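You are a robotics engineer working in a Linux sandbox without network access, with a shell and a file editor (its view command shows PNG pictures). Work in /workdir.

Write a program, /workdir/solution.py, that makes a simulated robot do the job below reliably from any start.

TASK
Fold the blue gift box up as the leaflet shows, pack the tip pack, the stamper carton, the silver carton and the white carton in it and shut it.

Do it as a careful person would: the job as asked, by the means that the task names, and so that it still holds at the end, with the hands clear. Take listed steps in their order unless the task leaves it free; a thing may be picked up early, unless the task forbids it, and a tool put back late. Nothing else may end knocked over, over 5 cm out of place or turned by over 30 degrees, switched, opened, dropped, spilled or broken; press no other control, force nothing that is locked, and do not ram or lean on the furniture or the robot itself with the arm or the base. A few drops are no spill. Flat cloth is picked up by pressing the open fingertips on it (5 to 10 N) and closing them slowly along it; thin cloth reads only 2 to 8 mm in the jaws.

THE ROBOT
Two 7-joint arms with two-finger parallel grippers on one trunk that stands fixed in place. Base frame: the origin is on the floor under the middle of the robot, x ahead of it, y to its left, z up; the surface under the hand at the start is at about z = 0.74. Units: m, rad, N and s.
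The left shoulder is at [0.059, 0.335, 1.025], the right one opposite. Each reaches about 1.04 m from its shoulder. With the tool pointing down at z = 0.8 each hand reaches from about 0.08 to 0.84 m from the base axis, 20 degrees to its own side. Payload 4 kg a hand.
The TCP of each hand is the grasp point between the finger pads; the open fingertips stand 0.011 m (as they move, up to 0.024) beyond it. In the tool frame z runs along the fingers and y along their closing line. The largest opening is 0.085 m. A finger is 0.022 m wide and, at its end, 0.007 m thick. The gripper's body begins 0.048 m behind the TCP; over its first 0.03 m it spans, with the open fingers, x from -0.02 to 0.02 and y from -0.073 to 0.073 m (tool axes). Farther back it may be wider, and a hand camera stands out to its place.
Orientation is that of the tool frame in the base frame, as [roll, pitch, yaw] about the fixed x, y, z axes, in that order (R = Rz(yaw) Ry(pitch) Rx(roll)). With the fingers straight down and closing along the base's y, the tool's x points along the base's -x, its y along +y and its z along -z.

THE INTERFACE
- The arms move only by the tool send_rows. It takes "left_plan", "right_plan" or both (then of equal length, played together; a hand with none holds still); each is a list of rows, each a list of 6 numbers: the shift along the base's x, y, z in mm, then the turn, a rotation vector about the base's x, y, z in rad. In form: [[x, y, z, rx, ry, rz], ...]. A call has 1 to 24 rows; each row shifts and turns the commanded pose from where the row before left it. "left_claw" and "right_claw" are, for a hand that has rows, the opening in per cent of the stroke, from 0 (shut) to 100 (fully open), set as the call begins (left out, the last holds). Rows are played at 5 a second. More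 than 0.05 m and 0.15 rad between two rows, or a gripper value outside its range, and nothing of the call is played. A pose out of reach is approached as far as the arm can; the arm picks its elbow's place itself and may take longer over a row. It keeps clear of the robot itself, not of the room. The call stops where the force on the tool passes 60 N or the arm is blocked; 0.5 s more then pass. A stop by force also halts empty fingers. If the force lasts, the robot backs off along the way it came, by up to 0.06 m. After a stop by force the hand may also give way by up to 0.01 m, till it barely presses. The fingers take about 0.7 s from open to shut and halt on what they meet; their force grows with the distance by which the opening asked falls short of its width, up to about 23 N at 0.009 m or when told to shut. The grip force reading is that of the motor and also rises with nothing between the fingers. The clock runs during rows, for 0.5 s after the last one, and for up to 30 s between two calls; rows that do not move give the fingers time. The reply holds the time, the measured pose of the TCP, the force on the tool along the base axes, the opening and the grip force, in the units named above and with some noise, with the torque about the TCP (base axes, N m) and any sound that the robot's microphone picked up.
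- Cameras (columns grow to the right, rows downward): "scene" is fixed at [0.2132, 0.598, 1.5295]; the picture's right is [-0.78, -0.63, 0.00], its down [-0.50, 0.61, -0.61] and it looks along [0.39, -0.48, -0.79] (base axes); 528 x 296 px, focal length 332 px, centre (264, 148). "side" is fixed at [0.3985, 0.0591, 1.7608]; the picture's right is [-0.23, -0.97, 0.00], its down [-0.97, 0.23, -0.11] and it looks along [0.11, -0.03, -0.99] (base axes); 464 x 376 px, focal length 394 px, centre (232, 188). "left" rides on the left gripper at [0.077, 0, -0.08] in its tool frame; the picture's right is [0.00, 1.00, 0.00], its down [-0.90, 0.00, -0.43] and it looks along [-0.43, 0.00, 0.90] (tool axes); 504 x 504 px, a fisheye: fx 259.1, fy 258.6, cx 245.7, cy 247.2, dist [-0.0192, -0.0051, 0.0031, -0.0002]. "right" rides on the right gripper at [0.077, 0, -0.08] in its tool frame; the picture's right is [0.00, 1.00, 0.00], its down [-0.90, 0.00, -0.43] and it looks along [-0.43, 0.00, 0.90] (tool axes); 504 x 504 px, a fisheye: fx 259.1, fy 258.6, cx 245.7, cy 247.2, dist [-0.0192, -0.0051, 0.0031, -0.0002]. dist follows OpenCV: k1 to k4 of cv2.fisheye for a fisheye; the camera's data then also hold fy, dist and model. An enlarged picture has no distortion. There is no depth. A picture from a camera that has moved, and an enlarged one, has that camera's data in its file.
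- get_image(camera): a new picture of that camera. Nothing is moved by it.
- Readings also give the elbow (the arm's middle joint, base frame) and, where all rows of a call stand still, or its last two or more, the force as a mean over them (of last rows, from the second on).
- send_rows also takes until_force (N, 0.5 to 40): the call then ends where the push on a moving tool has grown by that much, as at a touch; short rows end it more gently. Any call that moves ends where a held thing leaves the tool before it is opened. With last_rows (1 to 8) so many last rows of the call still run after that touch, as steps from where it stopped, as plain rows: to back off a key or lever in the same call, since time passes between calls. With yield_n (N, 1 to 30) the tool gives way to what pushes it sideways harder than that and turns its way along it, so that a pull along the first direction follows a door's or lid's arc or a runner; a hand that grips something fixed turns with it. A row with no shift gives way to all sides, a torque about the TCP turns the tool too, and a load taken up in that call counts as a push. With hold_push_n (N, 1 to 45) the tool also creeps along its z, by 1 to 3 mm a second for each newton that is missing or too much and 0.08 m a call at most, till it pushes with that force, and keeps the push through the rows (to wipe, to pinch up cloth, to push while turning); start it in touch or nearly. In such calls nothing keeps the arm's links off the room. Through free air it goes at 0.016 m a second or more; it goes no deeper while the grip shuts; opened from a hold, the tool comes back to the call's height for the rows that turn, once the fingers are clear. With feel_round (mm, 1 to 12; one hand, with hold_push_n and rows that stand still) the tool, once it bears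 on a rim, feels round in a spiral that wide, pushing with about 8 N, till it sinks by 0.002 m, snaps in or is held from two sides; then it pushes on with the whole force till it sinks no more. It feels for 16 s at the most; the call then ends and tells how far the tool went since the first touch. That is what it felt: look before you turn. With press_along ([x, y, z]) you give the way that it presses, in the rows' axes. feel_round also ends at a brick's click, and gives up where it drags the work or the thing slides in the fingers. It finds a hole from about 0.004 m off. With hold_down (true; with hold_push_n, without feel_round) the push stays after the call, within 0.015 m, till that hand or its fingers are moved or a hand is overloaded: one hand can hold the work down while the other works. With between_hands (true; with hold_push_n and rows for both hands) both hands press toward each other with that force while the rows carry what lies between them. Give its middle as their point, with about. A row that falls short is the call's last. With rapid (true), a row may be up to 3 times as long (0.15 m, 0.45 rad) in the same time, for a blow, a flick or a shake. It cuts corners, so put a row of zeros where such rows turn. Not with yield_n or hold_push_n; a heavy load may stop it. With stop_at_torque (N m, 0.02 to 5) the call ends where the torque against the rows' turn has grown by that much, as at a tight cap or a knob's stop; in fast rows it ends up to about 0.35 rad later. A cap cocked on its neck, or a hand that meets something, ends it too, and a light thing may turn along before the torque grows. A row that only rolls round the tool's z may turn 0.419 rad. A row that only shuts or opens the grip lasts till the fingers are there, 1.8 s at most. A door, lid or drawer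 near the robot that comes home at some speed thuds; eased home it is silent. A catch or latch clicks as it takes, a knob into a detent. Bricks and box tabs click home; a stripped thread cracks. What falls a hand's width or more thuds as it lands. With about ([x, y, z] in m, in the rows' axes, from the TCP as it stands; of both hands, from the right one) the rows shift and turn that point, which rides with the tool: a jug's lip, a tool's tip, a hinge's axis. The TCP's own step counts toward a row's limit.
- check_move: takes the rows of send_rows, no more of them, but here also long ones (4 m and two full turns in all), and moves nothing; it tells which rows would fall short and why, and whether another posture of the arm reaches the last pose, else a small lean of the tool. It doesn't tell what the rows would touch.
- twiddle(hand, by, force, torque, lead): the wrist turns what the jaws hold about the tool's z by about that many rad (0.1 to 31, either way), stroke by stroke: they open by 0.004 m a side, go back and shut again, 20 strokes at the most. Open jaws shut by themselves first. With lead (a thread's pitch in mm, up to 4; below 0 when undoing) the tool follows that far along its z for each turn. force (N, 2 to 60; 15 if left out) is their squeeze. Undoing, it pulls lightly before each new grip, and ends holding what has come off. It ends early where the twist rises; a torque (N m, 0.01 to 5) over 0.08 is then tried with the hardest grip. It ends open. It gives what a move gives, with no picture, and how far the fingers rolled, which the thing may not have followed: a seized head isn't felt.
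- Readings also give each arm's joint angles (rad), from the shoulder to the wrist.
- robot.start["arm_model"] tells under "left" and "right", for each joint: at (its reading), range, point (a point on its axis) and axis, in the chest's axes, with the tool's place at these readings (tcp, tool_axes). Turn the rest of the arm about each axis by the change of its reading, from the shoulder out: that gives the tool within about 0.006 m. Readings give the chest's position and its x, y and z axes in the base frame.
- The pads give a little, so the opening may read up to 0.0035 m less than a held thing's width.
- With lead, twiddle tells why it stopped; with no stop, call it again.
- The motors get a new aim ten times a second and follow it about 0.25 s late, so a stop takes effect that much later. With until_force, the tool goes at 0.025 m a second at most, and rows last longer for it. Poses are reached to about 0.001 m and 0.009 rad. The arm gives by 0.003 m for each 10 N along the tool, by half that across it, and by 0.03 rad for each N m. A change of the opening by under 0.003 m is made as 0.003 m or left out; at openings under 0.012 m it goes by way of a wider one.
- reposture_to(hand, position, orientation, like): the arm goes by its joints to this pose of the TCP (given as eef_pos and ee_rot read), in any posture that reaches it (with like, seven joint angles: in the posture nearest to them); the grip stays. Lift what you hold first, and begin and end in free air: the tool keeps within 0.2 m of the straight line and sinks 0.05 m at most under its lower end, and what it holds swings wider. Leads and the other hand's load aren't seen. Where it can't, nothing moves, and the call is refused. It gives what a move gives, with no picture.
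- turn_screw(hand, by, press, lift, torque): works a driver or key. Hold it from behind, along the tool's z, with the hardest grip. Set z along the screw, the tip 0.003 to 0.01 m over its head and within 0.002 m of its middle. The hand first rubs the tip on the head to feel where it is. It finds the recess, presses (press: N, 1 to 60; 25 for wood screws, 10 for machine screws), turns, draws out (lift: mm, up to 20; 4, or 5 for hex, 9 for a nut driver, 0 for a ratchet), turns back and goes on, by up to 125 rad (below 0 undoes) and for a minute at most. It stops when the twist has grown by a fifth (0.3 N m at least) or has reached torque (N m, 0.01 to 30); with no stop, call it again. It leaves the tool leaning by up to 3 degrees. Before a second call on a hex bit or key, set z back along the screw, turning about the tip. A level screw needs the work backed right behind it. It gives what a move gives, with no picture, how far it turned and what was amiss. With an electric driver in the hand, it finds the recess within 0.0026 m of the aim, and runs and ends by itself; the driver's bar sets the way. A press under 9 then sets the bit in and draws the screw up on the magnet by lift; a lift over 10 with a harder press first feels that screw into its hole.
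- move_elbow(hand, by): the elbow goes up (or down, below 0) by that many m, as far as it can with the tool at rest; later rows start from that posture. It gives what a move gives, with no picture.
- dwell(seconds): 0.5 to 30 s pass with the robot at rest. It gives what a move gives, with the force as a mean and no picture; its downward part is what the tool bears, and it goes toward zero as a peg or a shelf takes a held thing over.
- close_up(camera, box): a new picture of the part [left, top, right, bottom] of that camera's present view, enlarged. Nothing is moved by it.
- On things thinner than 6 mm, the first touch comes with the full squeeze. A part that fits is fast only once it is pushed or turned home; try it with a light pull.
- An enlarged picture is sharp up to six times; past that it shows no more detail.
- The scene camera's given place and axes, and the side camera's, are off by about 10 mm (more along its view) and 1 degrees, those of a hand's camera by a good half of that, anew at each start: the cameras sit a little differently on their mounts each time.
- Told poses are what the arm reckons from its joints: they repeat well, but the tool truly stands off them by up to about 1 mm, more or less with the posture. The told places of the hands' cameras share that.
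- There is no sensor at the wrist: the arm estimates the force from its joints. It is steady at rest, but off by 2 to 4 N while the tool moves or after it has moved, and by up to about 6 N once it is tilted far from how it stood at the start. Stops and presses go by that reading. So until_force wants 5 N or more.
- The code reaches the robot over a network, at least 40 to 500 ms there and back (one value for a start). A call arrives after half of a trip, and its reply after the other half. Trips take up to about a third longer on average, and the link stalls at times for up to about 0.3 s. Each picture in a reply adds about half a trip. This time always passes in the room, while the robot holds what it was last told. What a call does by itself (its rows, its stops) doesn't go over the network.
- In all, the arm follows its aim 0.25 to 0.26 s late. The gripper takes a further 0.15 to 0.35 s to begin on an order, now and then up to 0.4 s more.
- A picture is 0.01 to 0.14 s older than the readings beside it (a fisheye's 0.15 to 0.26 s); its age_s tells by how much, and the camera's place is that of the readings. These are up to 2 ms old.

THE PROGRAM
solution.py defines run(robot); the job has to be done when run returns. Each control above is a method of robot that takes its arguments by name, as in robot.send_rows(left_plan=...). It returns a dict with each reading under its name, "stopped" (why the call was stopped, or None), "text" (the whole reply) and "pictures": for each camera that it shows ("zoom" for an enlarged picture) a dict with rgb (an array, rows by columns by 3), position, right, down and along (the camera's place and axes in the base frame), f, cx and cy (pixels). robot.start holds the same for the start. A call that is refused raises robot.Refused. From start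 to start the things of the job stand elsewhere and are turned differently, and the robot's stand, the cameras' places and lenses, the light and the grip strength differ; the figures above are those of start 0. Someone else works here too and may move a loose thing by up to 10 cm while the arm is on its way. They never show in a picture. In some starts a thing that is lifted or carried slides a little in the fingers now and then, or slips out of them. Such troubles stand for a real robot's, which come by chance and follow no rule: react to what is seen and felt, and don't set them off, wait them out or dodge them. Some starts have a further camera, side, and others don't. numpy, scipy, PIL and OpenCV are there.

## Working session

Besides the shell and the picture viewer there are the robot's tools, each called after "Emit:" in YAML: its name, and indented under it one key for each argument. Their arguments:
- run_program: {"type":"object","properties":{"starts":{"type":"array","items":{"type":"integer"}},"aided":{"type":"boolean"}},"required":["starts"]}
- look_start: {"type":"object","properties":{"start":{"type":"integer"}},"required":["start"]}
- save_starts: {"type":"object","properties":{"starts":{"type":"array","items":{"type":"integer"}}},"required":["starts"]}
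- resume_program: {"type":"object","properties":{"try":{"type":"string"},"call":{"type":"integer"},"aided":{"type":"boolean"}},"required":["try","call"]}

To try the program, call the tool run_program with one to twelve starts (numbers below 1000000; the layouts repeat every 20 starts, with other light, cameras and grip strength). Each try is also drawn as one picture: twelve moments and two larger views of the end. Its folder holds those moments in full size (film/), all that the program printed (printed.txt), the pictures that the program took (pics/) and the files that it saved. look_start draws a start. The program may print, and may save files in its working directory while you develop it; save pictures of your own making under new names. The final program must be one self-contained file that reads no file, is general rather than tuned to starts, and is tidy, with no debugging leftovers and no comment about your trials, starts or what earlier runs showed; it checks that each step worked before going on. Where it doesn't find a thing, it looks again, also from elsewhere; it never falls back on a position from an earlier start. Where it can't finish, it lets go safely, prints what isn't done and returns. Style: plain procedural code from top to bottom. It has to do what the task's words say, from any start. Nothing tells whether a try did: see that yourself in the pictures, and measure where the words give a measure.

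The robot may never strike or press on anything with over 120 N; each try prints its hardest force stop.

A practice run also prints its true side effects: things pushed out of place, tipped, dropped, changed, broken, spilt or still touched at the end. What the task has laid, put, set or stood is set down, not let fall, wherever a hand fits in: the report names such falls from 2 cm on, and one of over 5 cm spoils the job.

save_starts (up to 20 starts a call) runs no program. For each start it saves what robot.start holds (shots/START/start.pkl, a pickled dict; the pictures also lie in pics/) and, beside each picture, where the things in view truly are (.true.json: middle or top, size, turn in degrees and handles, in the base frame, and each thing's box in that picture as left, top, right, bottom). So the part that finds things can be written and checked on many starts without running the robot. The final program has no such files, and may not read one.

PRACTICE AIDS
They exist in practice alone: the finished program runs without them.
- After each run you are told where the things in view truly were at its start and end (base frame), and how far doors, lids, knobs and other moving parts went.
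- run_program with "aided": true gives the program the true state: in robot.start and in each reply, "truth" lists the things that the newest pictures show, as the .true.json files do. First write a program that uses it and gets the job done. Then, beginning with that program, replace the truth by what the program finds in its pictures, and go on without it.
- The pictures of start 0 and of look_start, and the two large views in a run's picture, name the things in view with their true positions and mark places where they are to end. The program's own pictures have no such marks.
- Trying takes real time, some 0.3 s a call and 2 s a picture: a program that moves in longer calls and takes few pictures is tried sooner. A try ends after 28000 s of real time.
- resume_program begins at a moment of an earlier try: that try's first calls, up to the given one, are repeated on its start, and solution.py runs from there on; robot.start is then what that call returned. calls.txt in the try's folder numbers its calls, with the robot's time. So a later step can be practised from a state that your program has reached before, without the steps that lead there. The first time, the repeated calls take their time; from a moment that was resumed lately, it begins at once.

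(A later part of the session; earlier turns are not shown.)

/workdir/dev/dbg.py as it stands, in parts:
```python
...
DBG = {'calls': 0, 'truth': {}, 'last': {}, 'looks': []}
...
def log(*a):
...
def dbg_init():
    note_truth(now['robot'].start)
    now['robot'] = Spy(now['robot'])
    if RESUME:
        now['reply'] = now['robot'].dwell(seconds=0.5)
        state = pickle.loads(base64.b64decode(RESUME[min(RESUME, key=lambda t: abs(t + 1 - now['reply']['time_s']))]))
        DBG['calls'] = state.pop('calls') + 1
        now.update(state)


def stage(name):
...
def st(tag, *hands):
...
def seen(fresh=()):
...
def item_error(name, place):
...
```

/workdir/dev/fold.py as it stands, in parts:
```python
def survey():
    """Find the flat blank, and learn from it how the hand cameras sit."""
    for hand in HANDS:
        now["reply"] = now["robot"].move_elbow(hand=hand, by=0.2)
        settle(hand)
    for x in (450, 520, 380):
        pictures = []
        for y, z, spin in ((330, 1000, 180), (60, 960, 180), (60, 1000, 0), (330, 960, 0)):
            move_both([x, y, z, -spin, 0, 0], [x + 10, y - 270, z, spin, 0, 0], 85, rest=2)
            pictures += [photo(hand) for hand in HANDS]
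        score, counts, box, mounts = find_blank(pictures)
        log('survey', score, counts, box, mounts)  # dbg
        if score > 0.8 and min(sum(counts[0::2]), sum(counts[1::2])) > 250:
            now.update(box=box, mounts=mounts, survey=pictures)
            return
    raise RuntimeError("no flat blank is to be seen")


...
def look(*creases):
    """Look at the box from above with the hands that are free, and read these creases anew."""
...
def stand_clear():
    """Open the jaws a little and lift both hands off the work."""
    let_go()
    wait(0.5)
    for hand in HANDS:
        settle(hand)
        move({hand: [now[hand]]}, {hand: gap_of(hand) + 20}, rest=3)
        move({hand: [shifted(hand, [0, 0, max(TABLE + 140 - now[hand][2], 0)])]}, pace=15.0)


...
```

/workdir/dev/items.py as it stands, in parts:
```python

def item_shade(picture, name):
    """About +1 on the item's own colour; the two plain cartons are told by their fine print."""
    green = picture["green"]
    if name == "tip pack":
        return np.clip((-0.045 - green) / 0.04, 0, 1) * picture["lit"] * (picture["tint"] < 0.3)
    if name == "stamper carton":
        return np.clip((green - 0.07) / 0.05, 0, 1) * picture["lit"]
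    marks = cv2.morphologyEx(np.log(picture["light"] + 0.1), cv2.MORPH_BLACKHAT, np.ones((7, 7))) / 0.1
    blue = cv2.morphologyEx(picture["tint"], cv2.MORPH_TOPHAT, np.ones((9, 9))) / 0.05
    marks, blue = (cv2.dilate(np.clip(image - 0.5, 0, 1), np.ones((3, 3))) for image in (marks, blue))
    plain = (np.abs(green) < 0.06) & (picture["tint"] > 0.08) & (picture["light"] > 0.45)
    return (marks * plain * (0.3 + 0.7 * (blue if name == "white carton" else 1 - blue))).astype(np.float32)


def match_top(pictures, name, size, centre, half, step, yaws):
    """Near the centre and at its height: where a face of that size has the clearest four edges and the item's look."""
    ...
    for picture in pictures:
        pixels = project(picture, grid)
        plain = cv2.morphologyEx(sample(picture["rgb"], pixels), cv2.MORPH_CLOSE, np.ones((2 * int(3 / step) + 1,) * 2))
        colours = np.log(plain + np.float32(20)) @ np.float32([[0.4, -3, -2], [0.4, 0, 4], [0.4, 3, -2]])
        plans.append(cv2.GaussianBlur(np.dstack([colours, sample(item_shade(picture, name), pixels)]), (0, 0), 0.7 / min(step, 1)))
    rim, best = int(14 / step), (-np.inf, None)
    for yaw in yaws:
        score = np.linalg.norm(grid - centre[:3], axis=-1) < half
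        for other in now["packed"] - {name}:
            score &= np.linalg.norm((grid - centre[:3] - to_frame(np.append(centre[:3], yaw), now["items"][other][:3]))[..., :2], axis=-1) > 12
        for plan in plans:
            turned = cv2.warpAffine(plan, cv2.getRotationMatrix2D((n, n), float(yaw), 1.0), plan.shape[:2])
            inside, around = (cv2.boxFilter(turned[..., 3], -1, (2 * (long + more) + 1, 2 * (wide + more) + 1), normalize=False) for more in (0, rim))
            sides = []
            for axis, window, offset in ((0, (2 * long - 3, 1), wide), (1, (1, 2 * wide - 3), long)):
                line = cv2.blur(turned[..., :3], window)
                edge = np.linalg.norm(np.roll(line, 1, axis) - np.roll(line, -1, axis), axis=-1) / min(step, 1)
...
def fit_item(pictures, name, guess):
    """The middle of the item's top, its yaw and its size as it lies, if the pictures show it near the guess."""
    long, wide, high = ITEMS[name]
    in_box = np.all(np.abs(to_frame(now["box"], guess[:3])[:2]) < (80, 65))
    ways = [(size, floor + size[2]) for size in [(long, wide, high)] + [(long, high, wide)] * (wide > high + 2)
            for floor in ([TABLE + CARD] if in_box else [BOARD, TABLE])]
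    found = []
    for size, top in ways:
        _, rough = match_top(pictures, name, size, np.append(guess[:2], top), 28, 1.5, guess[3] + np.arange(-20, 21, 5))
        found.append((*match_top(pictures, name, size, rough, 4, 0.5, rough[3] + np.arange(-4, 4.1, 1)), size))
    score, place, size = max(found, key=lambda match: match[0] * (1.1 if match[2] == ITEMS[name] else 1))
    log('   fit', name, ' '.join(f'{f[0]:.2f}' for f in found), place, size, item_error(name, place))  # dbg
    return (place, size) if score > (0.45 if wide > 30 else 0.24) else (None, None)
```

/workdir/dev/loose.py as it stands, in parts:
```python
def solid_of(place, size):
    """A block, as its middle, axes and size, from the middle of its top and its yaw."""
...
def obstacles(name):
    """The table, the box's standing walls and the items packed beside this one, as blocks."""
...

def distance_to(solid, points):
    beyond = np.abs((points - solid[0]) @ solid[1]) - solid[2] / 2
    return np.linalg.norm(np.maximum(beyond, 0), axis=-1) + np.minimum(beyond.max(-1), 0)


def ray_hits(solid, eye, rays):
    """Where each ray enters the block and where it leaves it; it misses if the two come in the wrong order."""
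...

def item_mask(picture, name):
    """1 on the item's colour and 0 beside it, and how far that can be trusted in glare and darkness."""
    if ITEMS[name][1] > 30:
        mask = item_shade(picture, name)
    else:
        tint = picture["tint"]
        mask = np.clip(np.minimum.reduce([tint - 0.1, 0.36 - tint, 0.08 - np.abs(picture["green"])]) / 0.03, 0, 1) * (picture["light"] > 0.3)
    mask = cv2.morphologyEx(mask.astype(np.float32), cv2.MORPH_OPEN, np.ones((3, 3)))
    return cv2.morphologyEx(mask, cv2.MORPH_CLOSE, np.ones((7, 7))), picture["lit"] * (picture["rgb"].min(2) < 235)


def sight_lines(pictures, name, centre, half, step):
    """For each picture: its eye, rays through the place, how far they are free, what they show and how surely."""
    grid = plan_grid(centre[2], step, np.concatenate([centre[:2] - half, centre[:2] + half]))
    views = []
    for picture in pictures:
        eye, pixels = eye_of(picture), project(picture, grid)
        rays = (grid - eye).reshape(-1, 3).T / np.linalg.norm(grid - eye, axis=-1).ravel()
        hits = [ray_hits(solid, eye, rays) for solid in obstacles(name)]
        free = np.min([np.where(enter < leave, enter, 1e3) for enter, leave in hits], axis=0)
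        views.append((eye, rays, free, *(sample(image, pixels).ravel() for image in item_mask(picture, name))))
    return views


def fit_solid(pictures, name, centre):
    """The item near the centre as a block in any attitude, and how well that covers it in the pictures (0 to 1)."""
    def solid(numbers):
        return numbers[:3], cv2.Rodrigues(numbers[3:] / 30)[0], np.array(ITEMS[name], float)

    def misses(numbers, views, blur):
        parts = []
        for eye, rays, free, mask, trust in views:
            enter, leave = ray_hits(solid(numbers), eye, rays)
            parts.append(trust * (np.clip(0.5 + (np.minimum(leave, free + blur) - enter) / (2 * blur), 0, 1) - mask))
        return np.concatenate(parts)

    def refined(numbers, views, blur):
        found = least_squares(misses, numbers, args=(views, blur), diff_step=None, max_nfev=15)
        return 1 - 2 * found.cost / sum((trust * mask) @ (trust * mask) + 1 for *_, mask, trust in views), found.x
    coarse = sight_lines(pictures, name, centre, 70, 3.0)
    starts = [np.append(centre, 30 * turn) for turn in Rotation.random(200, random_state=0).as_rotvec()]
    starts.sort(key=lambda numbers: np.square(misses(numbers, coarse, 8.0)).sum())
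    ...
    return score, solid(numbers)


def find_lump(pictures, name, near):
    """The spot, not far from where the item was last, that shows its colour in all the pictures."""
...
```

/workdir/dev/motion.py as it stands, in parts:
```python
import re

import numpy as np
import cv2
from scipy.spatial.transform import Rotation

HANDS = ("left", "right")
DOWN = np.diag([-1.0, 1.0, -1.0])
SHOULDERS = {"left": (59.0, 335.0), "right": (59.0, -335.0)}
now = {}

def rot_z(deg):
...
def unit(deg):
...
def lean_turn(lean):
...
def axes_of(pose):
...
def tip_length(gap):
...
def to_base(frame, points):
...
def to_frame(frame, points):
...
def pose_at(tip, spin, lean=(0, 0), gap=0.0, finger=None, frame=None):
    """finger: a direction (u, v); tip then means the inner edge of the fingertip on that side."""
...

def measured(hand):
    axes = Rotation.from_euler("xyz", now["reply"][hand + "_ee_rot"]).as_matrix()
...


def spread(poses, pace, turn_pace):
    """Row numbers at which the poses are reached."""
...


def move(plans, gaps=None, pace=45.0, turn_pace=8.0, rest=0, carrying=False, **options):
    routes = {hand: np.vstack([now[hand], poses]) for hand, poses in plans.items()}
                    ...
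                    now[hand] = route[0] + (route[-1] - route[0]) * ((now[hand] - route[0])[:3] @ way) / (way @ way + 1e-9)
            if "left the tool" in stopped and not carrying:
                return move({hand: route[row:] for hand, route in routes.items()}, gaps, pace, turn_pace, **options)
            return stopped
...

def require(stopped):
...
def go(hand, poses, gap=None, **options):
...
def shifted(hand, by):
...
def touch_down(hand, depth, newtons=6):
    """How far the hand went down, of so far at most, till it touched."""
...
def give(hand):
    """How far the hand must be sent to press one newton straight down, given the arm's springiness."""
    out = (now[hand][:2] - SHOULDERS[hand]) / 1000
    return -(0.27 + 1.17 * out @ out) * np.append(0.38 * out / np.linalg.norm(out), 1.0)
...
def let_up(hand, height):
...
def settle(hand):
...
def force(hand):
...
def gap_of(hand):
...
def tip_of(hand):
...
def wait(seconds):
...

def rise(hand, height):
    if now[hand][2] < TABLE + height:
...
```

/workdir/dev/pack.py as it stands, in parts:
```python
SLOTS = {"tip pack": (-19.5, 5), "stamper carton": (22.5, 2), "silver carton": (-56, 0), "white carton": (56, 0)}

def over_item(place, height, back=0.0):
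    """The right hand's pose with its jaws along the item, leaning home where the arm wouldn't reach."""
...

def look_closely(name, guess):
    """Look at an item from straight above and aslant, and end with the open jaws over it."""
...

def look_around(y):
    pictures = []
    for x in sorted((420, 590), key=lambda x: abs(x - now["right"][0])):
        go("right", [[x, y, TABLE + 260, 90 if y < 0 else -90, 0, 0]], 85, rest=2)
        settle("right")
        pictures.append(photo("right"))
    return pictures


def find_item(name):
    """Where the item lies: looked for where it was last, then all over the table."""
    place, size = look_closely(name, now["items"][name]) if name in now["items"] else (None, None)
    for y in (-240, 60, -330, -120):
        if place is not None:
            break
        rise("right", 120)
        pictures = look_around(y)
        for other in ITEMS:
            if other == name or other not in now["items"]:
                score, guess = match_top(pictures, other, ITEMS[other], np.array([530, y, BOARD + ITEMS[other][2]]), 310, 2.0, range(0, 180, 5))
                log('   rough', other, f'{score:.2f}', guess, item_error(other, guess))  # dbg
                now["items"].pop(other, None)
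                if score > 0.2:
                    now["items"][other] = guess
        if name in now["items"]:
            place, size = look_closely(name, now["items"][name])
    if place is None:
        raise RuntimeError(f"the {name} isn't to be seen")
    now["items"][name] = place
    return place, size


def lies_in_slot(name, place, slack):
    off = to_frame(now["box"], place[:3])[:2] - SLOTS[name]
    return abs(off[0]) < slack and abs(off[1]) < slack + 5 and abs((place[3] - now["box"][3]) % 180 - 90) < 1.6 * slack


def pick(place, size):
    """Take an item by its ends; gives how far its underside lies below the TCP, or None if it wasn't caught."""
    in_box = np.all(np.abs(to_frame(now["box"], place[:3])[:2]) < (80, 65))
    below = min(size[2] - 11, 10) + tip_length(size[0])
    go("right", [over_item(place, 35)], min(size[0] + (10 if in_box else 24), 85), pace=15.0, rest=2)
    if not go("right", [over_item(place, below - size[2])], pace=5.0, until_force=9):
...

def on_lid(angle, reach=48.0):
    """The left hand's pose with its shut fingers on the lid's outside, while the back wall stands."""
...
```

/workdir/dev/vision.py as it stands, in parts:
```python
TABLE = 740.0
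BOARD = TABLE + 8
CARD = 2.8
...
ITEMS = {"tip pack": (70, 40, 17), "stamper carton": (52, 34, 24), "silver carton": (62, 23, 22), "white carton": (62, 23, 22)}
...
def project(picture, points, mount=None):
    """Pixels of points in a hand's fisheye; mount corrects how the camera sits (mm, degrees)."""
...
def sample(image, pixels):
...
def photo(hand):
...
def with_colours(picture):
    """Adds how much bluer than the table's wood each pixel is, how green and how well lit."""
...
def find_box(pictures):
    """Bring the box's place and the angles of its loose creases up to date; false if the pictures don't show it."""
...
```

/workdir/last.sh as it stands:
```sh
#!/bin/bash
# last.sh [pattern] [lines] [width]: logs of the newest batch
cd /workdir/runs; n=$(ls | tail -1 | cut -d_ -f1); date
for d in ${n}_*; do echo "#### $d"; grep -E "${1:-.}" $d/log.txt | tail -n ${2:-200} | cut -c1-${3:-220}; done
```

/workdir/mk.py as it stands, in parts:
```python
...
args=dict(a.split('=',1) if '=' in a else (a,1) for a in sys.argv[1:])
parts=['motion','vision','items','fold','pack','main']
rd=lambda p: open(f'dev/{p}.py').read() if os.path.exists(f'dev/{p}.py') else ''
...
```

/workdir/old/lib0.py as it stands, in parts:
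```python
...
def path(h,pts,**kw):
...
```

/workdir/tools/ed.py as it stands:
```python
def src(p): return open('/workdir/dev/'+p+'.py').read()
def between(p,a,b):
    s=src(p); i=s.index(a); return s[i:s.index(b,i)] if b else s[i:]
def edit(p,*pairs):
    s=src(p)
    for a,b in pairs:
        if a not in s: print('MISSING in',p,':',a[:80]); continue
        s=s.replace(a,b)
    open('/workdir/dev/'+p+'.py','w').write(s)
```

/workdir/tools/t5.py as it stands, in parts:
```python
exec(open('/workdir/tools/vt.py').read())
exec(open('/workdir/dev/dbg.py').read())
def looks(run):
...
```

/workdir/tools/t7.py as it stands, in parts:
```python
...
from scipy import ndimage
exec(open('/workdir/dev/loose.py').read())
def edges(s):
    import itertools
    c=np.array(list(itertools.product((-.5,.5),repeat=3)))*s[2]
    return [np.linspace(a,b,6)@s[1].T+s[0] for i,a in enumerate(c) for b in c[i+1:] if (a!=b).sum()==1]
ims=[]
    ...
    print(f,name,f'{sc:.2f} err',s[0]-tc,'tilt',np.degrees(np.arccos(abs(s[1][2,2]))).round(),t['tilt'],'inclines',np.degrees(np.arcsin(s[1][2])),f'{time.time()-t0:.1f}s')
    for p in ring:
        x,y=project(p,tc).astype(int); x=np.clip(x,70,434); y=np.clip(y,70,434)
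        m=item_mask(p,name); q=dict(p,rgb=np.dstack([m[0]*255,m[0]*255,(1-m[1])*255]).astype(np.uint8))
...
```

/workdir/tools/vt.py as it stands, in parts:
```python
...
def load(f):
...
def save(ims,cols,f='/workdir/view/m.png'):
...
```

View /workdir/view/m.png

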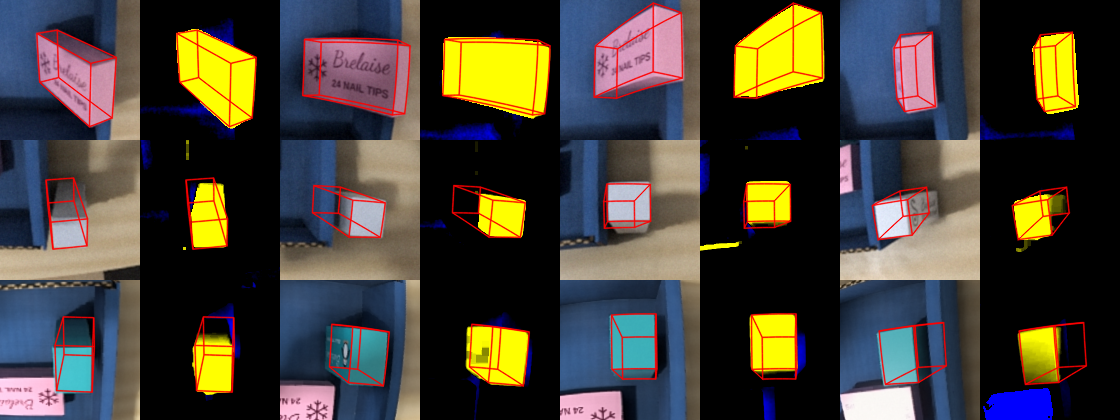

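```bash
cd /workdir && cat > tools/t8.py <<'E'
import pickle
exec(open('/workdir/tools/vt.py').read())
ims=[]
for f,ids in (('060_start32',(0,3)),('062_start23',(0,3))):
    c=pickle.load(open(f'runs/{f}/case0.pkl','rb')); now.update(c['now']); tc=1000*np.array(c['truth'][c['name']]['centre'])
    for i in ids:
        p=with_colours(c['ring'][i]); x,y=project(p,tc).astype(int); sl=np.s_[y-45:y+45,x-45:x+45]
        cm=lambda a,lo,hi: cv2.applyColorMap(np.clip((a-lo)/(hi-lo)*255,0,255).astype(np.uint8),cv2.COLORMAP_TURBO)[...,::-1]
        for im in (p['rgb'],cm(p['tint'],-0.1,0.4),cm(p['green'],-0.1,0.2),cm(p['light'],0,1.25)):
            ims.append(cv2.resize(im[sl],None,fx=2,fy=2,interpolation=0))
        np.set_printoptions(precision=2)
        pts=tc+np.array([[0,0,z] for z in (-25,-15,-5,5,15,25)]); px=project(p,pts)
        print(f,i,*[sample(p[k],px) for k in ('tint','green','light')])
save(ims,8)
E
python3 tools/t8.py
```

```text
060_start32 0 [0.15 0.16 0.16 0.17 0.2  0.2 ] [-0.01 -0.01 -0.01 -0.01 -0.01 -0.01] [0.59 0.73 0.75 0.78 1.28 1.51]
060_start32 3 [0.11 0.11 0.11 0.13 0.19 0.19] [-0.   -0.01 -0.01 -0.01 -0.01 -0.01] [0.79 0.96 0.84 1.   1.58 1.61]
062_start23 0 [0.58 0.6  0.56 0.61 0.61 0.61] [0.09 0.11 0.14 0.16 0.16 0.16] [0.37 0.43 1.   1.07 1.08 1.08]
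062_start23 3 [0.48 0.53 0.52 0.48 0.46 0.46] [0.05 0.1  0.13 0.12 0.11 0.11] [0.17 0.26 0.68 0.98 1.   1.01]
```

View /workdir/view/m.png

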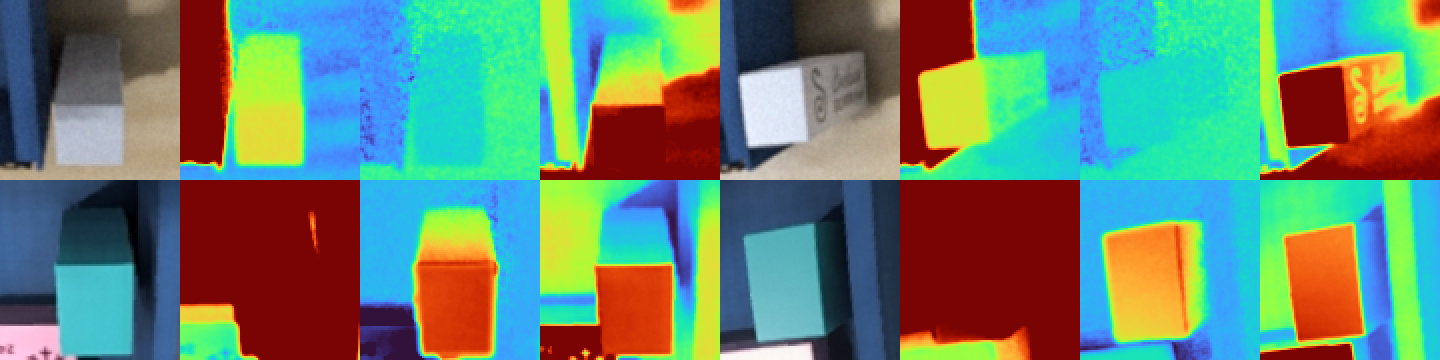

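```bash
cd /workdir && head -3 runs/061_start37/calls.txt | cut -c1-150; tail -3 runs/061_start37/calls.txt | cut -c1-150; cat runs/061_start37/log.txt | cut -c1-200 | tail -4
cat > dev/x4.py <<'E'


def run(robot):
    now.update(robot=robot, reply=robot.start, holder=None, creases={}, items={}, packed=set(), mounts=dict.fromkeys(HANDS, np.zeros(6)))
    dbg_init()
    now.update({hand: measured(hand) for hand in HANDS})
    name = 'white carton'
    def where():
        t = DBG['truth'][name]
        return np.append(1000 * np.array(t['centre']), t['yaw'])
    def tell(tag):
        photo('right'); wait(0.5); w = where(); st(f"{tag} item {to_frame(now['box'], w[:3])} {(w[3] - now['box'][3]) % 180:.0f} t{DBG['truth'][name]['tilt']}", 'right')
    look(); tell('start')
    for newtons, by in ((4, (0, -12)), (10, (0, -12)), (6, (-5, 0)), (6, (0, 12))):
        u, v, _ = to_frame(now['box'], where()[:3])
        go('right', [pose_at([u, v, 80], 0, gap=20), pose_at([u, v, 35], 0, gap=20)], 20, pace=20.0)
        touch_down('right', 14, 5)
        tell('touch')
        go('right', [shifted('right', (newtons - force('right')[2]) * give('right'))], pace=3.0, rest=2)
        tell('pressed')
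        go('right', [shifted('right', rot_z(now['box'][3]) @ [*by, 0])], pace=2.0, rest=2)
        tell('dragged')
        let_up('right', 30)
        tell('off')
E
./mk.py extra=x4 "resume=058_start37:white carton4.5"
```

```text
1 1.7 s move_elbow
2 3.6 s move_elbow
3 6.3 s send_rows
383 810.5 s send_rows
384 810.9 s get_image
385 813.0 s send_rows
over [0.326, -0.0769, 1.231] [0.775, 1.056, 0.113, 0.799, -0.101, 1.29, -0.843]
805s   look [501.6 174.2  -9.1] [200, 206] box[-0.6 -0.3] 0.1 t0 lbe=90/86
look [0.2179, -0.1239, 1.3561] [0.941, 0.66, 0.415, 1.182, -0.391, 1.237, -2.253]
{'name': 'white carton', 'centre': [0.565, 0.186, 0.754], 'size': [0.062, 0.023, 0.022], 'yaw': 82.0, 'tilt': 180, 'foot_top_z': [0.743, 0.765]}
resume 058_start37 call 366 == white carton4.5 (call 366, 775s) elbow before -0.2461
1180 lines
```

Emit:
resume_program:
  try: "061_start37"
  call: 383
  aided: true

```text
start 37: the program ran to its end; ended at 897 s after 62 calls; force stops 0; side effects: none; picture: runs/063_start37/film.png
truly, at the start (base frame, m): blue gift box middle [0.548, 0.192, 0.741], turned -64.0 degrees; tip pack middle [0.437, -0.15, 0.756], turned -76.0 degrees; blue gift box inside top [0.549, 0.193, 0.743], turned -64.0 degrees; stamper carton middle [0.507, -0.129, 0.76], turned -73.0 degrees; silver carton middle [0.572, -0.109, 0.759], turned -75.0 degrees; white carton middle [0.633, -0.09, 0.759], turned -74.0 degrees; blue gift box left side middle [0.502, 0.287, 0.741], turned to -0.0 degrees (shut 90.0, open 0.0); blue gift box left front ear middle [0.419, 0.247, 0.741], turned to -0.0 degrees (shut 90.0, open 0.0); blue gift box front wall middle [0.466, 0.153, 0.741], turned to -0.0 degrees (shut 90.0, open 0.0); blue gift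 box wall top middle [0.441, 0.141, 0.741], turned to -0.0 degrees (shut 90.0, open 0.0); blue gift box left back ear middle [0.583, 0.326, 0.741], turned to 0.0 degrees (shut 90.0, open 0.0); blue gift box inner wall middle [0.417, 0.129, 0.741], turned to 0.0 degrees (shut 90.0, open 0.0); blue gift box back wall middle [0.63, 0.232, 0.741], turned to -0.0 degrees (shut 90.0, open 0.0); cream parts board middle [0.537, -0.119, 0.744], turned -73.0 degrees; blue gift box right side middle [0.594, 0.097, 0.741], turned to -0.0 degrees (shut 90.0, open 0.0); blue gift box right front ear middle [0.51, 0.057, 0.741], turned to -0.0 degrees (shut 90.0, open 0.0)
truly, at the end (base frame, m): blue gift box middle [0.497, 0.174, 0.741], turned -9.0 degrees; tip pack middle [0.477, 0.182, 0.751], turned -98.0 degrees; blue gift box inside top [0.497, 0.176, 0.743], turned -9.0 degrees; stamper carton middle [0.518, 0.173, 0.755], turned -99.0 degrees; silver carton middle [0.441, 0.182, 0.754], turned -98.0 degrees; white carton middle [0.558, 0.177, 0.754], turned 82.0 degrees; blue gift box right side middle [0.578, 0.162, 0.766], turned to 89.5 degrees (shut 90.0, open 0.0); blue gift box right back ear middle [0.561, 0.231, 0.766], turned to 83.6 degrees (shut 90.0, open 0.0); blue gift box wall top middle [0.487, 0.111, 0.789], turned to 92.5 degrees (shut 90.0, open 0.0); blue gift box inner wall middle [0.488, 0.115, 0.766], turned to 86.7 degrees (shut 90.0, open 0.0); blue gift box front wall middle [0.487, 0.108, 0.766], turned to 89.4 degrees (shut 90.0, open 0.0); blue gift box back wall middle [0.51, 0.261, 0.753], turned to 28.6 degrees (shut 90.0, open 0.0); blue gift box left back ear middle [0.452, 0.247, 0.766], turned to 85.4 degrees (shut 90.0, open 0.0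); blue gift box lid flap middle [0.53, 0.389, 0.844], turned to 57.5 degrees (shut 90.0, open 0.0); blue gift box right lid wing middle [0.597, 0.317, 0.811], turned to 88.2 degrees (shut 90.0, open 0.0); blue gift box left side middle [0.416, 0.186, 0.766], turned to 89.5 degrees (shut 90.0, open 0.0)
truly, parts that move: blue gift box left side turns from 90 (shut) to 0 (open) degrees: -0 at the start, -0 to 89.5 on the way, 89.5 at the end; blue gift box left front ear turns from 90 (shut) to 0 (open) degrees: -0 at the start, -0 to -0 on the way, -0 at the end; blue gift box front wall turns from 90 (shut) to 0 (open) degrees: -0 at the start, -0 to 89.4 on the way, 89.4 at the end; blue gift box wall top turns from 90 (shut) to 0 (open) degrees: -0 at the start, -0 to 92.6 on the way, 92.5 at the end; blue gift box left back ear turns from 90 (shut) to 0 (open) degrees: 0 at the start, 0 to 85.5 on the way, 85.4 at the end; blue gift box inner wall turns from 90 (shut) to 0 (open) degrees: 0 at the start, 0 to 86.7 on the way, 86.7 at the end; blue gift box back wall turns from 90 (shut) to 0 (open) degrees: -0 at the start, -0 to 28.8 on the way, 28.6 at the end; blue gift box right side turns from 90 (shut) to 0 (open) degrees: -0 at the start, -0 to 89.5 on the way, 89.5 at the end
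```

```bash
cd /workdir && ./last.sh . 40 190
```

```text
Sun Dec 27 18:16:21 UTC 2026
#### 063_start37
816s   look [501.6 174.2  -9. ] [193, 204] box[-0.6 -0.3] 0.0 t0 lfe=90/nan rfe=90/nan lbe=90/86
820s start item [60.8 21.6 14. ] 91 t180 r:[ -0.7 -78.7 229.5] F[ 1. -1.  0.] g84.8 |  box[-0.6 -0.3] 0.0 t0
828s touch item [60.8 21.6 14. ] 91 t180 r:[61.3 22.  25.2] F[-1. -0.  0.] g19.5 |  box[-0.6 -0.3] 0.0 t0
832s pressed item [60.8 21.6 14. ] 91 t180 r:[61.2 21.2 25.1] F[-0. -0.  3.] g19.8 |  box[-0.6 -0.3] 0.0 t0
836s dragged item [60.3 11.4 14. ] 91 t180 r:[60.2 10.4 24.9] F[1. 2. 3.] g19.5 |  box[-0.6 -0.3] 0.0 t0
841s off item [61.5 10.6 14. ] 91 t180 r:[61.2  9.3 54.1] F[ 1. -0. -0.] g19.5 |  box[-0.6 -0.3] 0.0 t0
847s touch item [61.5 10.6 14. ] 91 t180 r:[61.9 10.5 25. ] F[ 1. -1.  0.] g19.5 |  box[-0.6 -0.3] 0.0 t0
851s pressed item [61.5 10.6 14. ] 91 t180 r:[61.8  9.4 25.1] F[2. 1. 9.] g19.8 |  box[-0.6 -0.3] 0.0 t0
856s dragged item [60.6  3.4 14. ] 90 t180 r:[60.6  0.6 24.8] F[0. 3. 8.] g20.8 |  box[-1.4 -7.5] 0.0 t0
860s off item [59.9  1.3 14. ] 90 t180 r:[61.1 -2.6 53. ] F[ 0. -1. -0.] g19.5 |  box[-1.3 -8.5] 0.0 t0
866s touch item [59.9  1.3 14. ] 90 t180 r:[60.8 -0.1 24.8] F[ 1. -0. -0.] g19.5 |  box[-1.3 -8.5] 0.0 t0
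870s pressed item [59.9  1.3 14. ] 90 t180 r:[60.8 -0.1 24.8] F[ 1. -0.  5.] g19.5 |  box[-1.3 -8.5] 0.0 t0
873s dragged item [57.   0.8 14. ] 90 t180 r:[57.8 -0.5 25. ] F[4. 1. 5.] g19.8 |  box[-4.2 -9. ] 0.0 t0
878s off item [56.   0.6 14. ] 90 t180 r:[55.7 -0.4 53.8] F[ 0. -1.  0.] g19.5 |  box[-5.2 -9.1] 0.0 t0
884s touch item [56.   0.6 14. ] 90 t180 r:[55.4  0.7 25.1] F[0. 0. 0.] g19.5 |  box[-5.2 -9.1] 0.0 t0
888s pressed item [56.   0.6 14. ] 90 t180 r:[55.3  0.5 24.9] F[ 0. -0.  5.] g19.8 |  box[-5.2 -9.1] 0.0 t0
892s dragged item [55.6  9.7 14. ] 91 t180 r:[55.3 10.8 24.6] F[-0. -3.  7.] g19.8 |  box[-4.5 -0.9] 0.0 t0
897s off item [55.3 11.6 14. ] 91 t180 r:[55.8 13.  55.6] F[ 1. -1. -1.] g19.5 |  box[-4.5 -0.9] 0.0 t0
```

```bash
cd /workdir && cp -r dev old/dev_058 && python3 - <<'E'
import sys; sys.path.insert(0,'tools')
from ed import *
edit('motion',('import cv2\n','import cv2\nfrom scipy import ndimage\nfrom scipy.optimize import least_squares\n'),
(between('motion','def measured(hand):','def spread('),'''def pose_of(position, axes, about_spin):
    side = -axes[:2, 2]
    lean = side * np.degrees(np.arctan2(np.linalg.norm(side), -axes[2, 2])) / (np.linalg.norm(side) + 1e-12)
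    ahead = lean_turn(lean).T @ axes[:, 0]
    spin = about_spin + (np.degrees(np.arctan2(ahead[1], ahead[0])) - about_spin + 180) % 360 - 180
    return np.concatenate([position, [spin], lean])


def measured(hand):
    position, axes = np.array(now["reply"][hand + "_eef_pos"]), Rotation.from_euler("xyz", now["reply"][hand + "_ee_rot"]).as_matrix()
    roll = np.degrees(now["reply"][hand + "_joint angles"][6])
    forearm = position - now["reply"][hand + "_elbow"] - WRIST / 1000 * axes[:, 2]
    return pose_of(1000 * position, axes, np.degrees(np.arctan2(forearm[1], forearm[0])) + (roll if hand == "right" else -roll))


'''),
('SHOULDERS = {"left": (59.0, 335.0), "right": (59.0, -335.0)}\n','SHOULDERS = {"left": (59.0, 335.0, 1025.0), "right": (59.0, -335.0, 1025.0)}\nWRIST, REACH = 310.0, 738.0\n'),
('(now[hand][:2] - SHOULDERS[hand]) / 1000','(now[hand][:3] - SHOULDERS[hand])[:2] / 1000'),
('carrying=False, **options','held=-1.0, **options'),
('''"left the tool" in stopped and not carrying:
                return move({hand: route[row:] for hand, route in routes.items()}, gaps, pace, turn_pace, **options)''',
'''"left the tool" in stopped and gap_of("right") > held:
                return move({hand: route[row:] for hand, route in routes.items()}, gaps, pace, turn_pace, 0, held, **options)'''),
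('def rise(hand, height):','''def tuck_elbow(hand):
    now["reply"] = now["robot"].move_elbow(hand=hand, by=0.2)
    settle(hand)


def rise(hand, height):'''))
edit('fold',('''        now["reply"] = now["robot"].move_elbow(hand=hand, by=0.2)
        settle(hand)
''','        tuck_elbow(hand)\n'),('gap_of(hand) + 20','gap_of(hand) + 12'))
edit('items',('now["packed"] - {name}','now["packed"].keys() - {name}'),
('''    in_box = np.all(np.abs(to_frame(now["box"], guess[:3])[:2]) < (80, 65))
''',''),('if in_box else','if in_box(guess) else'),
('def item_shade(','''def in_box(place):
    return bool(np.all(np.abs(to_frame(now["box"], place[:3])[:2]) < (80, 65)))


def item_shade('''))
edit('main',('packed=set()','packed={}'))
edit('dbg',("        now.update(state)\n","        now.update(state)\n        if isinstance(now.get('packed'), set): now['packed'] = {n: ITEMS[n] for n in now['packed']}\n"))
edit('loose',(between('loose','def item_mask(','def sight_lines('),'''def item_mask(picture, name):
    """1 on the item's colour and 0 beside it, and how far that can be trusted in glare and darkness."""
    tint, green = picture["tint"], picture["green"]
    if name == "tip pack":
        mask = np.minimum((-0.05 - green) / 0.03, (0.33 - tint) / 0.03)
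    elif name == "stamper carton":
        mask = np.minimum((green - 0.03) / 0.03, (tint - 0.3) / 0.05)
    else:
        mask = np.minimum.reduce([tint - 0.07, 0.36 - tint, 0.08 - np.abs(green), picture["light"] - 0.25]) / 0.04
    mask = cv2.morphologyEx(np.clip(mask, 0, 1).astype(np.float32), cv2.MORPH_OPEN, np.ones((3, 3)))
    return cv2.morphologyEx(mask, cv2.MORPH_CLOSE, np.ones((7, 7))), picture["lit"] * (picture["rgb"].min(2) < 235)


'''),('''        parts = []
        for eye''','''        middle, axes, size = solid(numbers)
        points = middle + lattice(size, (9, 3, 3)) @ axes.T
        parts = [np.minimum(distance_to(block, points), 0) * 2 / blur for block in blocks]
        for eye'''),('ray_hits(solid(numbers), eye, rays)','ray_hits((middle, axes, size), eye, rays)'),
('    coarse = sight','    blocks = obstacles(name)\n    coarse = sight'),(', diff_step=None',''),
('def distance_to(','''def lattice(size, counts):
    return np.stack(np.meshgrid(*(np.linspace(-side / 2, side / 2, count) for side, count in zip(size, counts))), -1).reshape(-1, 3)


def distance_to('''))
open('dev/loose.py','a').write('''

def clearance(pose, gap, blocks):
    """How near the right hand's fingers, body and camera come to the blocks."""
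    x, share, back = (lattice((22, 1, 57), (5, 3, 20)) + (0, 0.5, 28.5)).T
    y = gap / 2 + share * np.interp(back, [6, 7, 30, 41, 45], [6.5, 12.5, 13, 25, 31.5])
    fingers = [np.column_stack([x, sign * y, tip_length(gap) - back]) for sign in (-1, 1)]
    points = np.vstack([*fingers, lattice((40, 146, 0), (8, 25, 1)) + (0, 0, -48), lattice((45, 40, 0), (9, 8, 1)) + (77, 0, -58)])
    return min(distance_to(block, pose[:3] + points @ axes_of(pose).T).min() for block in blocks)


def plan_grip(name, solid):
    """The best free grip on a block: the hand's pose, the width gripped and the lean that lays it level."""
    (middle, axes, size), blocks, best = solid, obstacles(name) + [solid], (-np.inf, None)
    for across, sign, lean in itertools.product(np.flatnonzero(np.abs(axes[2]) < 0.6), (-1, 1), (0, 15, 30)):
        y, width = sign * axes[:, across], size[across]
        x = np.cross(y, [0, 0, -1]) / np.hypot(*y[:2])
        tool = np.column_stack([x, y, np.cross(x, y)]) @ Rotation.from_euler("y", -lean, degrees=True).as_matrix()
        length = axes[:, int(across == 0)] @ tool
        slant = (np.degrees(np.arctan2(length[2], length[0])) + 45) % 180 - 45
        level = np.clip(slant, 0, 35)
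        for spot in lattice(size - 4, np.where(np.arange(3) == across, 1, 7)) * (np.arange(3) != across):
            pose = pose_of(middle + axes @ spot - (tip_length(width) - 6) * tool[:, 2], tool, 45)
            pad = pose[:3] + (lattice((20, 0, 24), (6, 1, 7)) + (0, 0, tip_length(width) - 14)) @ tool.T
            touching = np.mean(distance_to(solid, pad) < 0)
            worth = (150 * min(touching, 0.5) - abs(slant - level) - 0.5 * np.linalg.norm(spot) - 0.3 * lean
                     - 30 * abs(y[2]) - 15 * (across == 2) - 0.04 * abs(pose[3] - 45))
            if touching > 0.2 and worth + 60 > best[0] and np.linalg.norm(pose[:3] - WRIST * tool[:, 2] - SHOULDERS["right"]) < REACH:
                room = clearance(pose, width + 8, blocks)
                if room > 0.5 and worth + 20 * min(room, 3) > best[0]:
                    best = worth + 20 * min(room, 3), (pose, width, level)
    return best[1]
''')
edit('motion',('import re\n','import itertools\nimport re\n'))
edit('pack',(between('pack','def over_item(','def look_closely('),'''def within_reach(position, spin):
    """The right hand's pose there: upright, or leaning home where the arm wouldn't reach."""
    out = np.subtract(position, SHOULDERS["right"]) + (0, 0, WRIST)
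    short = max(np.linalg.norm(out) - REACH + 8, 0.0)
    return np.array([*position, spin, *(-np.degrees(1.3 * short / WRIST) * out[:2] / np.linalg.norm(out[:2]))])


def over_item(place, height, back=0.0):
    spin = (place[3] + 210) % 180 - 120
    return within_reach(place[:3] + [*(-back * unit(spin)), height], spin)


'''),(between('pack','def look_around(','def on_lid('),'''def look_around(y):
    pictures = []
    tuck_elbow("right")
    for x in sorted((420, 590), key=lambda x: abs(x - now["right"][0])):
        go("right", [within_reach([x, y, TABLE + 260], 90)], 85, rest=2)
        tuck_elbow("right")
        pictures.append(photo("right"))
    return pictures


def find_item(name):
    """Where the item lies flat: looked for where it was last, then all over the table."""
    place, size = look_closely(name, now["items"][name]) if name in now["items"] else (None, None)
    for y in (-240, 0, -330, -120):
        if place is not None:
            break
        rise("right", 120)
        pictures = look_around(y)
        for other in sorted(ITEMS.keys() - now["items"].keys() | {name}):
            score, guess = match_top(pictures, other, ITEMS[other], np.array([530, y, BOARD + ITEMS[other][2]]), 310, 2.0, range(0, 180, 5))
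            log('   rough', other, f'{score:.2f}', guess, item_error(other, guess))  # dbg
            if score > 0.2:
                now["items"].setdefault(other, guess)
                if other == name:
                    place, size = look_closely(name, guess)
    if place is None:
        raise RuntimeError("it isn't to be seen lying flat")
    now["items"][name] = place
    return place, size


def find_fallen(name):
    """The item as a block in whatever attitude it has come to rest, seen from four sides."""
    centre = now["items"][name][:3]
    for height in (175, 120):
        pictures = []
        for aside in ((0, 0), (-70, -70), (0, -125), (70, -70)):
            go("right", [within_reach([*(centre[:2] + aside), TABLE + height], 90)], 85, rest=2)
            pictures.append(photo("right"))
        centre = find_lump(pictures, name, centre)
    score, solid = fit_solid(pictures, name, centre)
    keep_case(name, pictures, score, solid)  # dbg
    if score < 0.45:
        raise RuntimeError("it isn't to be seen where it fell")
    note_place(name, solid)
    return solid


def note_place(name, solid):
    now["items"][name] = np.append(solid[0] + [0, 0, np.abs(solid[1][2]) @ solid[2] / 2], np.degrees(np.arctan2(*solid[1][1::-1, 0])))


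def lies_in_slot(name, place, slack):
    off = to_frame(now["box"], place[:3])[:2] - SLOTS[name]
    return abs(off[0]) < slack and abs(off[1]) < slack + 5 and abs((place[3] - now["box"][3]) % 180 - 90) < 1.6 * slack


def grip_at(pose, width):
    if go("right", [pose], pace=5.0, until_force=9):
        raise RuntimeError("the fingers met something on their way to it")
    go("right", [now["right"]], width - 12, rest=5)
    st(f'grip {width}', 'right')  # dbg
    if not -5 < gap_of("right") - width < 3:
        raise RuntimeError("it wasn't caught")


def carry(name, poses, **options):
    held = gap_of("right") - 5
    stopped = move({"right": poses}, held=held, **options)
    now["items"][name][:2] = now["right"][:2]
    if gap_of("right") <= held:
        st(f'slipped {stopped}', 'right')  # dbg
        raise RuntimeError("it has slipped from the fingers")
    require("until_force" not in options and stopped)


def release():
    st('down', 'right')  # dbg
    go("right", [now["right"]], gap_of("right") + 9, rest=4)
    rise("right", 100)


def set_aside(name, solid, lean):
    """Carry the held item to the free table in front of the box, turn it level and lay it down."""
    pose = pose_at([0, 0, 0], 90, (0, -lean))
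    turn = axes_of(pose) @ axes_of(now["right"]).T
    laid = to_base(now["box"], [0, -155, np.abs(turn[2] @ solid[1]) @ solid[2] / 2]), turn @ solid[1], solid[2]
    pose[:3] = laid[0] - turn @ (solid[0] - now["right"][:3])
    carry(name, [shifted("right", [0, 0, 68])], pace=12.0)
    carry(name, [pose + [0, 0, height, 0, 0, 0] for height in (75, 22)], pace=20.0)
    touch_down("right", 29)
    release()
    note_place(name, laid)


def nudge(name, solid):
    """Draw an item that can't be gripped toward its slot, with the fingertips lightly on its top."""
    note_place(name, solid)
    top = now["items"][name]
    spin = now["box"][3] + (top[3] - now["box"][3]) % 180 - 90
    go("right", [within_reach([*top[:2], height], spin) for height in (TABLE + 120, top[2] + 35)], 18, pace=20.0)
    touch_down("right", 29, 5)
    go("right", [shifted("right", 3 * give("right"))], pace=3.0, rest=2)
    now["items"][name] = np.append(to_base(now["box"], [*SLOTS[name], top[2] - TABLE]), now["box"][3] + 90)
    go("right", [shifted("right", now["items"][name][:3] - top[:3]) + [0, 0, 0, now["box"][3] - spin, 0, 0]], pace=2.0, turn_pace=3.0, rest=2)
    st('nudged', 'right')  # dbg
    rise("right", 100)


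def fetch_out(name, solid):
    """Take an item that lies awkwardly by whichever faces are free, and lay it in front of the box."""
    grip = plan_grip(name, solid)
    log('   plan', grip and (to_frame(now['box'], grip[0][:3]), grip[0][3:], grip[1:]))  # dbg
    if grip is None:
        return nudge(name, solid)
    pose, width, lean = grip
    before = pose[:3] - 50 * axes_of(pose)[:, 2]
    rise("right", 130)
    go("right", [[*before[:2], height, *pose[3:]] for height in (TABLE + 130, before[2])], width + 8, pace=25.0, rest=2)
    grip_at(pose, width)
    set_aside(name, solid, lean)


def lay_flat(name):
    """See how an item has come to rest after a mishap, and lay it flat if it stands or leans."""
    look()
    for _ in range(3):
        middle, axes, size = solid = find_fallen(name)
        if np.abs(axes[2, 1:]).max() > 0.985 and middle[2] - np.abs(axes[2]) @ size / 2 < BOARD + 4:
            return
        fetch_out(name, solid)


def put_in(name, place, size):
    """Take an item by its ends, carry it low to the box and lower it, a little aside from its neighbour, into its slot."""
    below, (u, v) = min(size[2] - 11, 10), SLOTS[name]
    pose, opening, aside = over_item(place, below + tip_length(size[0]) - size[2]), min(size[0] + 24, 85), u + 6 * np.sign(u)
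    if clearance(pose, opening, obstacles(name)) < 1:
        return fetch_out(name, solid_of(place, size))

    def underside_at(u, v, z):
        return pose_at([u, v, z + below], 0, gap=size[0])
    go("right", [over_item(place, 35)], opening, pace=15.0, rest=2)
    grip_at(pose, size[0])
    height = 42 if to_frame(now["box"], place[:3])[1] < -130 else 66
    carry(name, [shifted("right", [0, 0, underside_at(0, 0, height)[2] - pose[2]])], pace=15.0)
    carry(name, [underside_at(aside, -140, height), underside_at(aside, -120, 66)], pace=30.0, rest=2)
    find_box([photo(hand) for hand in HANDS])
    seen()  # dbg
    carry(name, [underside_at(aside, v, 66)], pace=20.0, rest=1)
    carry(name, [underside_at(aside, v, 20), underside_at(u, v, 6)], pace=5.0, until_force=6)
    height = tip_of("right")[2] - below - TABLE
    now["items"][name] = np.append(now["right"][:2], [TABLE + height + size[2], now["right"][3] + 90])
    if height > 15:
        return set_aside(name, solid_of(now["items"][name], size), 0)
    if force("right")[2] < 5:
        touch_down("right", height + 3)
    now["items"][name][2] = TABLE + CARD + size[2]
    release()


def pack(name, slack):
    """Put the item in till it is seen to lie in its slot."""
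    upset = False
    for tries_left in range(9, -1, -1):
        try:
            if upset:
                upset = False
                lay_flat(name)
            place, size = find_item(name)
            now["packed"].pop(name, None)
            if lies_in_slot(name, place, slack if tries_left > 2 else 9):
                now["packed"][name] = size
                return
            if tries_left:
                put_in(name, place, size)
        except RuntimeError as trouble:
            print(f"With the {name}: {trouble}")
            log('!!', trouble)  # dbg
            stand_clear()
            upset = name in now["items"] and "where it fell" not in str(trouble)
    raise RuntimeError(f"the {name} doesn't lie in the box")


'''))
open('dev/dbg.py','a').write('''

def keep_case(name, pictures, score, solid):
    t = DBG['truth'].get(name)
    log(f"   solid {name} {score:.2f} uv{to_frame(now['box'], solid[0])} inclines{np.degrees(np.arcsin(np.clip(solid[1][2], -1, 1)))}",
        t and f"err{solid[0] - 1000 * np.array(t['centre'])} tilt {np.degrees(np.arccos(solid[1][2, 2])):.0f}/{t['tilt']}")
    keep = ('rgb', 'position', 'right', 'down', 'along', 'f', 'fy', 'cx', 'cy', 'dist', 'hand')
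    DBG['cases'] = DBG.get('cases', -1) + 1
    pickle.dump(dict(name=name, truth=DBG['truth'], now={k: now[k] for k in ('box', 'creases', 'items', 'packed', 'mounts')},
                     ring=[{k: p[k] for k in keep} for p in pictures]), open(f"case{DBG['cases']}.pkl", 'wb'))
''')
s=open('mk.py').read().replace("'items','fold'","'items','loose','fold'"); open('mk.py','w').write(s)
s=open('tools/t7.py').read().replace("    for p in ring:\n","    t0=time.time(); g=plan_grip(name,s); print('    grip',g and (to_frame(now['box'],g[0][:3]),g[0][3:],g[1:]),f'{time.time()-t0:.1f}s')\n    for p in ring:\n"); open('tools/t7.py','w').write(s)
E
cat > dev/x5.py <<'E'


plain_carry = carry
DROPS = {}


def carry(name, poses, **options):
    """Practice only: lets the item go somewhere on its way over the front wall."""
    rng = DBG.setdefault('rng', np.random.default_rng(int(now['reply']['time_s'] * 10) + SEED))
    if options.get('rest') == 1 and DROPS.get(name, 0) < 2:
        DROPS[name] = DROPS.get(name, 0) + 1
        start, end = now['right'].copy(), np.array(poses[-1])
        v = rng.uniform(-100, -10); moving = rng.random() < 0.4
        width = gap_of('right')
        at = start + (end - start) * (v - 35 * moving + 120) / 122
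        go('right', [at], pace=20.0)
        go('right', [at + (end - start) * 0.8 * moving], width + 10, pace=20.0, rest=0 if moving else 4)
        log(f'   DROP {name} v={v:.0f} moving={moving}')
        now['items'][name][:2] = now['right'][:2]
        raise RuntimeError('it has slipped from the fingers')
    return plain_carry(name, poses, **options)


SEED = 0
E
python3 tools/t7.py runs/0{59,60,62}_*/case0.pkl;  ./mk.py extra=x5 "resume=058_start25:tip pack4.5"
```

```text
lump [  0.  10. -27.] lump [ 0.  0. -7.] runs/059_start25/case0.pkl tip pack 0.97 err [-0.5 -0.2  1. ] tilt 57.0 57 inclines [-57.3   2.7  32.5] 3.1s
    grip (array([-25.6, -37.5,  53.8]), array([80.1,  5.3, 14.3]), (np.float64(40.0), np.float64(35.0))) 0.3s
lump [0. 5. 9.] lump [ 0.  0. 19.] runs/060_start32/case0.pkl silver carton 0.86 err [0.9 0.8 0.1] tilt 87.0 90 inclines [87.1 -0.6  2.9] 3.0s
    grip (array([-62.1, -94.9,  46.7]), array([-99.1,  -7.7, -29.1]), (np.float64(22.0), np.float64(35.0))) 1.4s
lump [ 0.  5. 11.] lump [ 0.  0. 11.] runs/062_start23/case0.pkl stamper carton 0.96 err [-0.2 -1.1  2.1] tilt 88.0 90 inclines [-87.2  -1.9   2. ] 3.2s
    grip (array([ 26.5, -43.4,  54.2]), array([-98.7,  -6.5, -29.3]), (np.float64(34.0), np.float64(35.0))) 0.3s
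resume 058_start25 call 302 == tip pack4.5 (call 302, 592s) elbow before -0.1568
1422 lines
```

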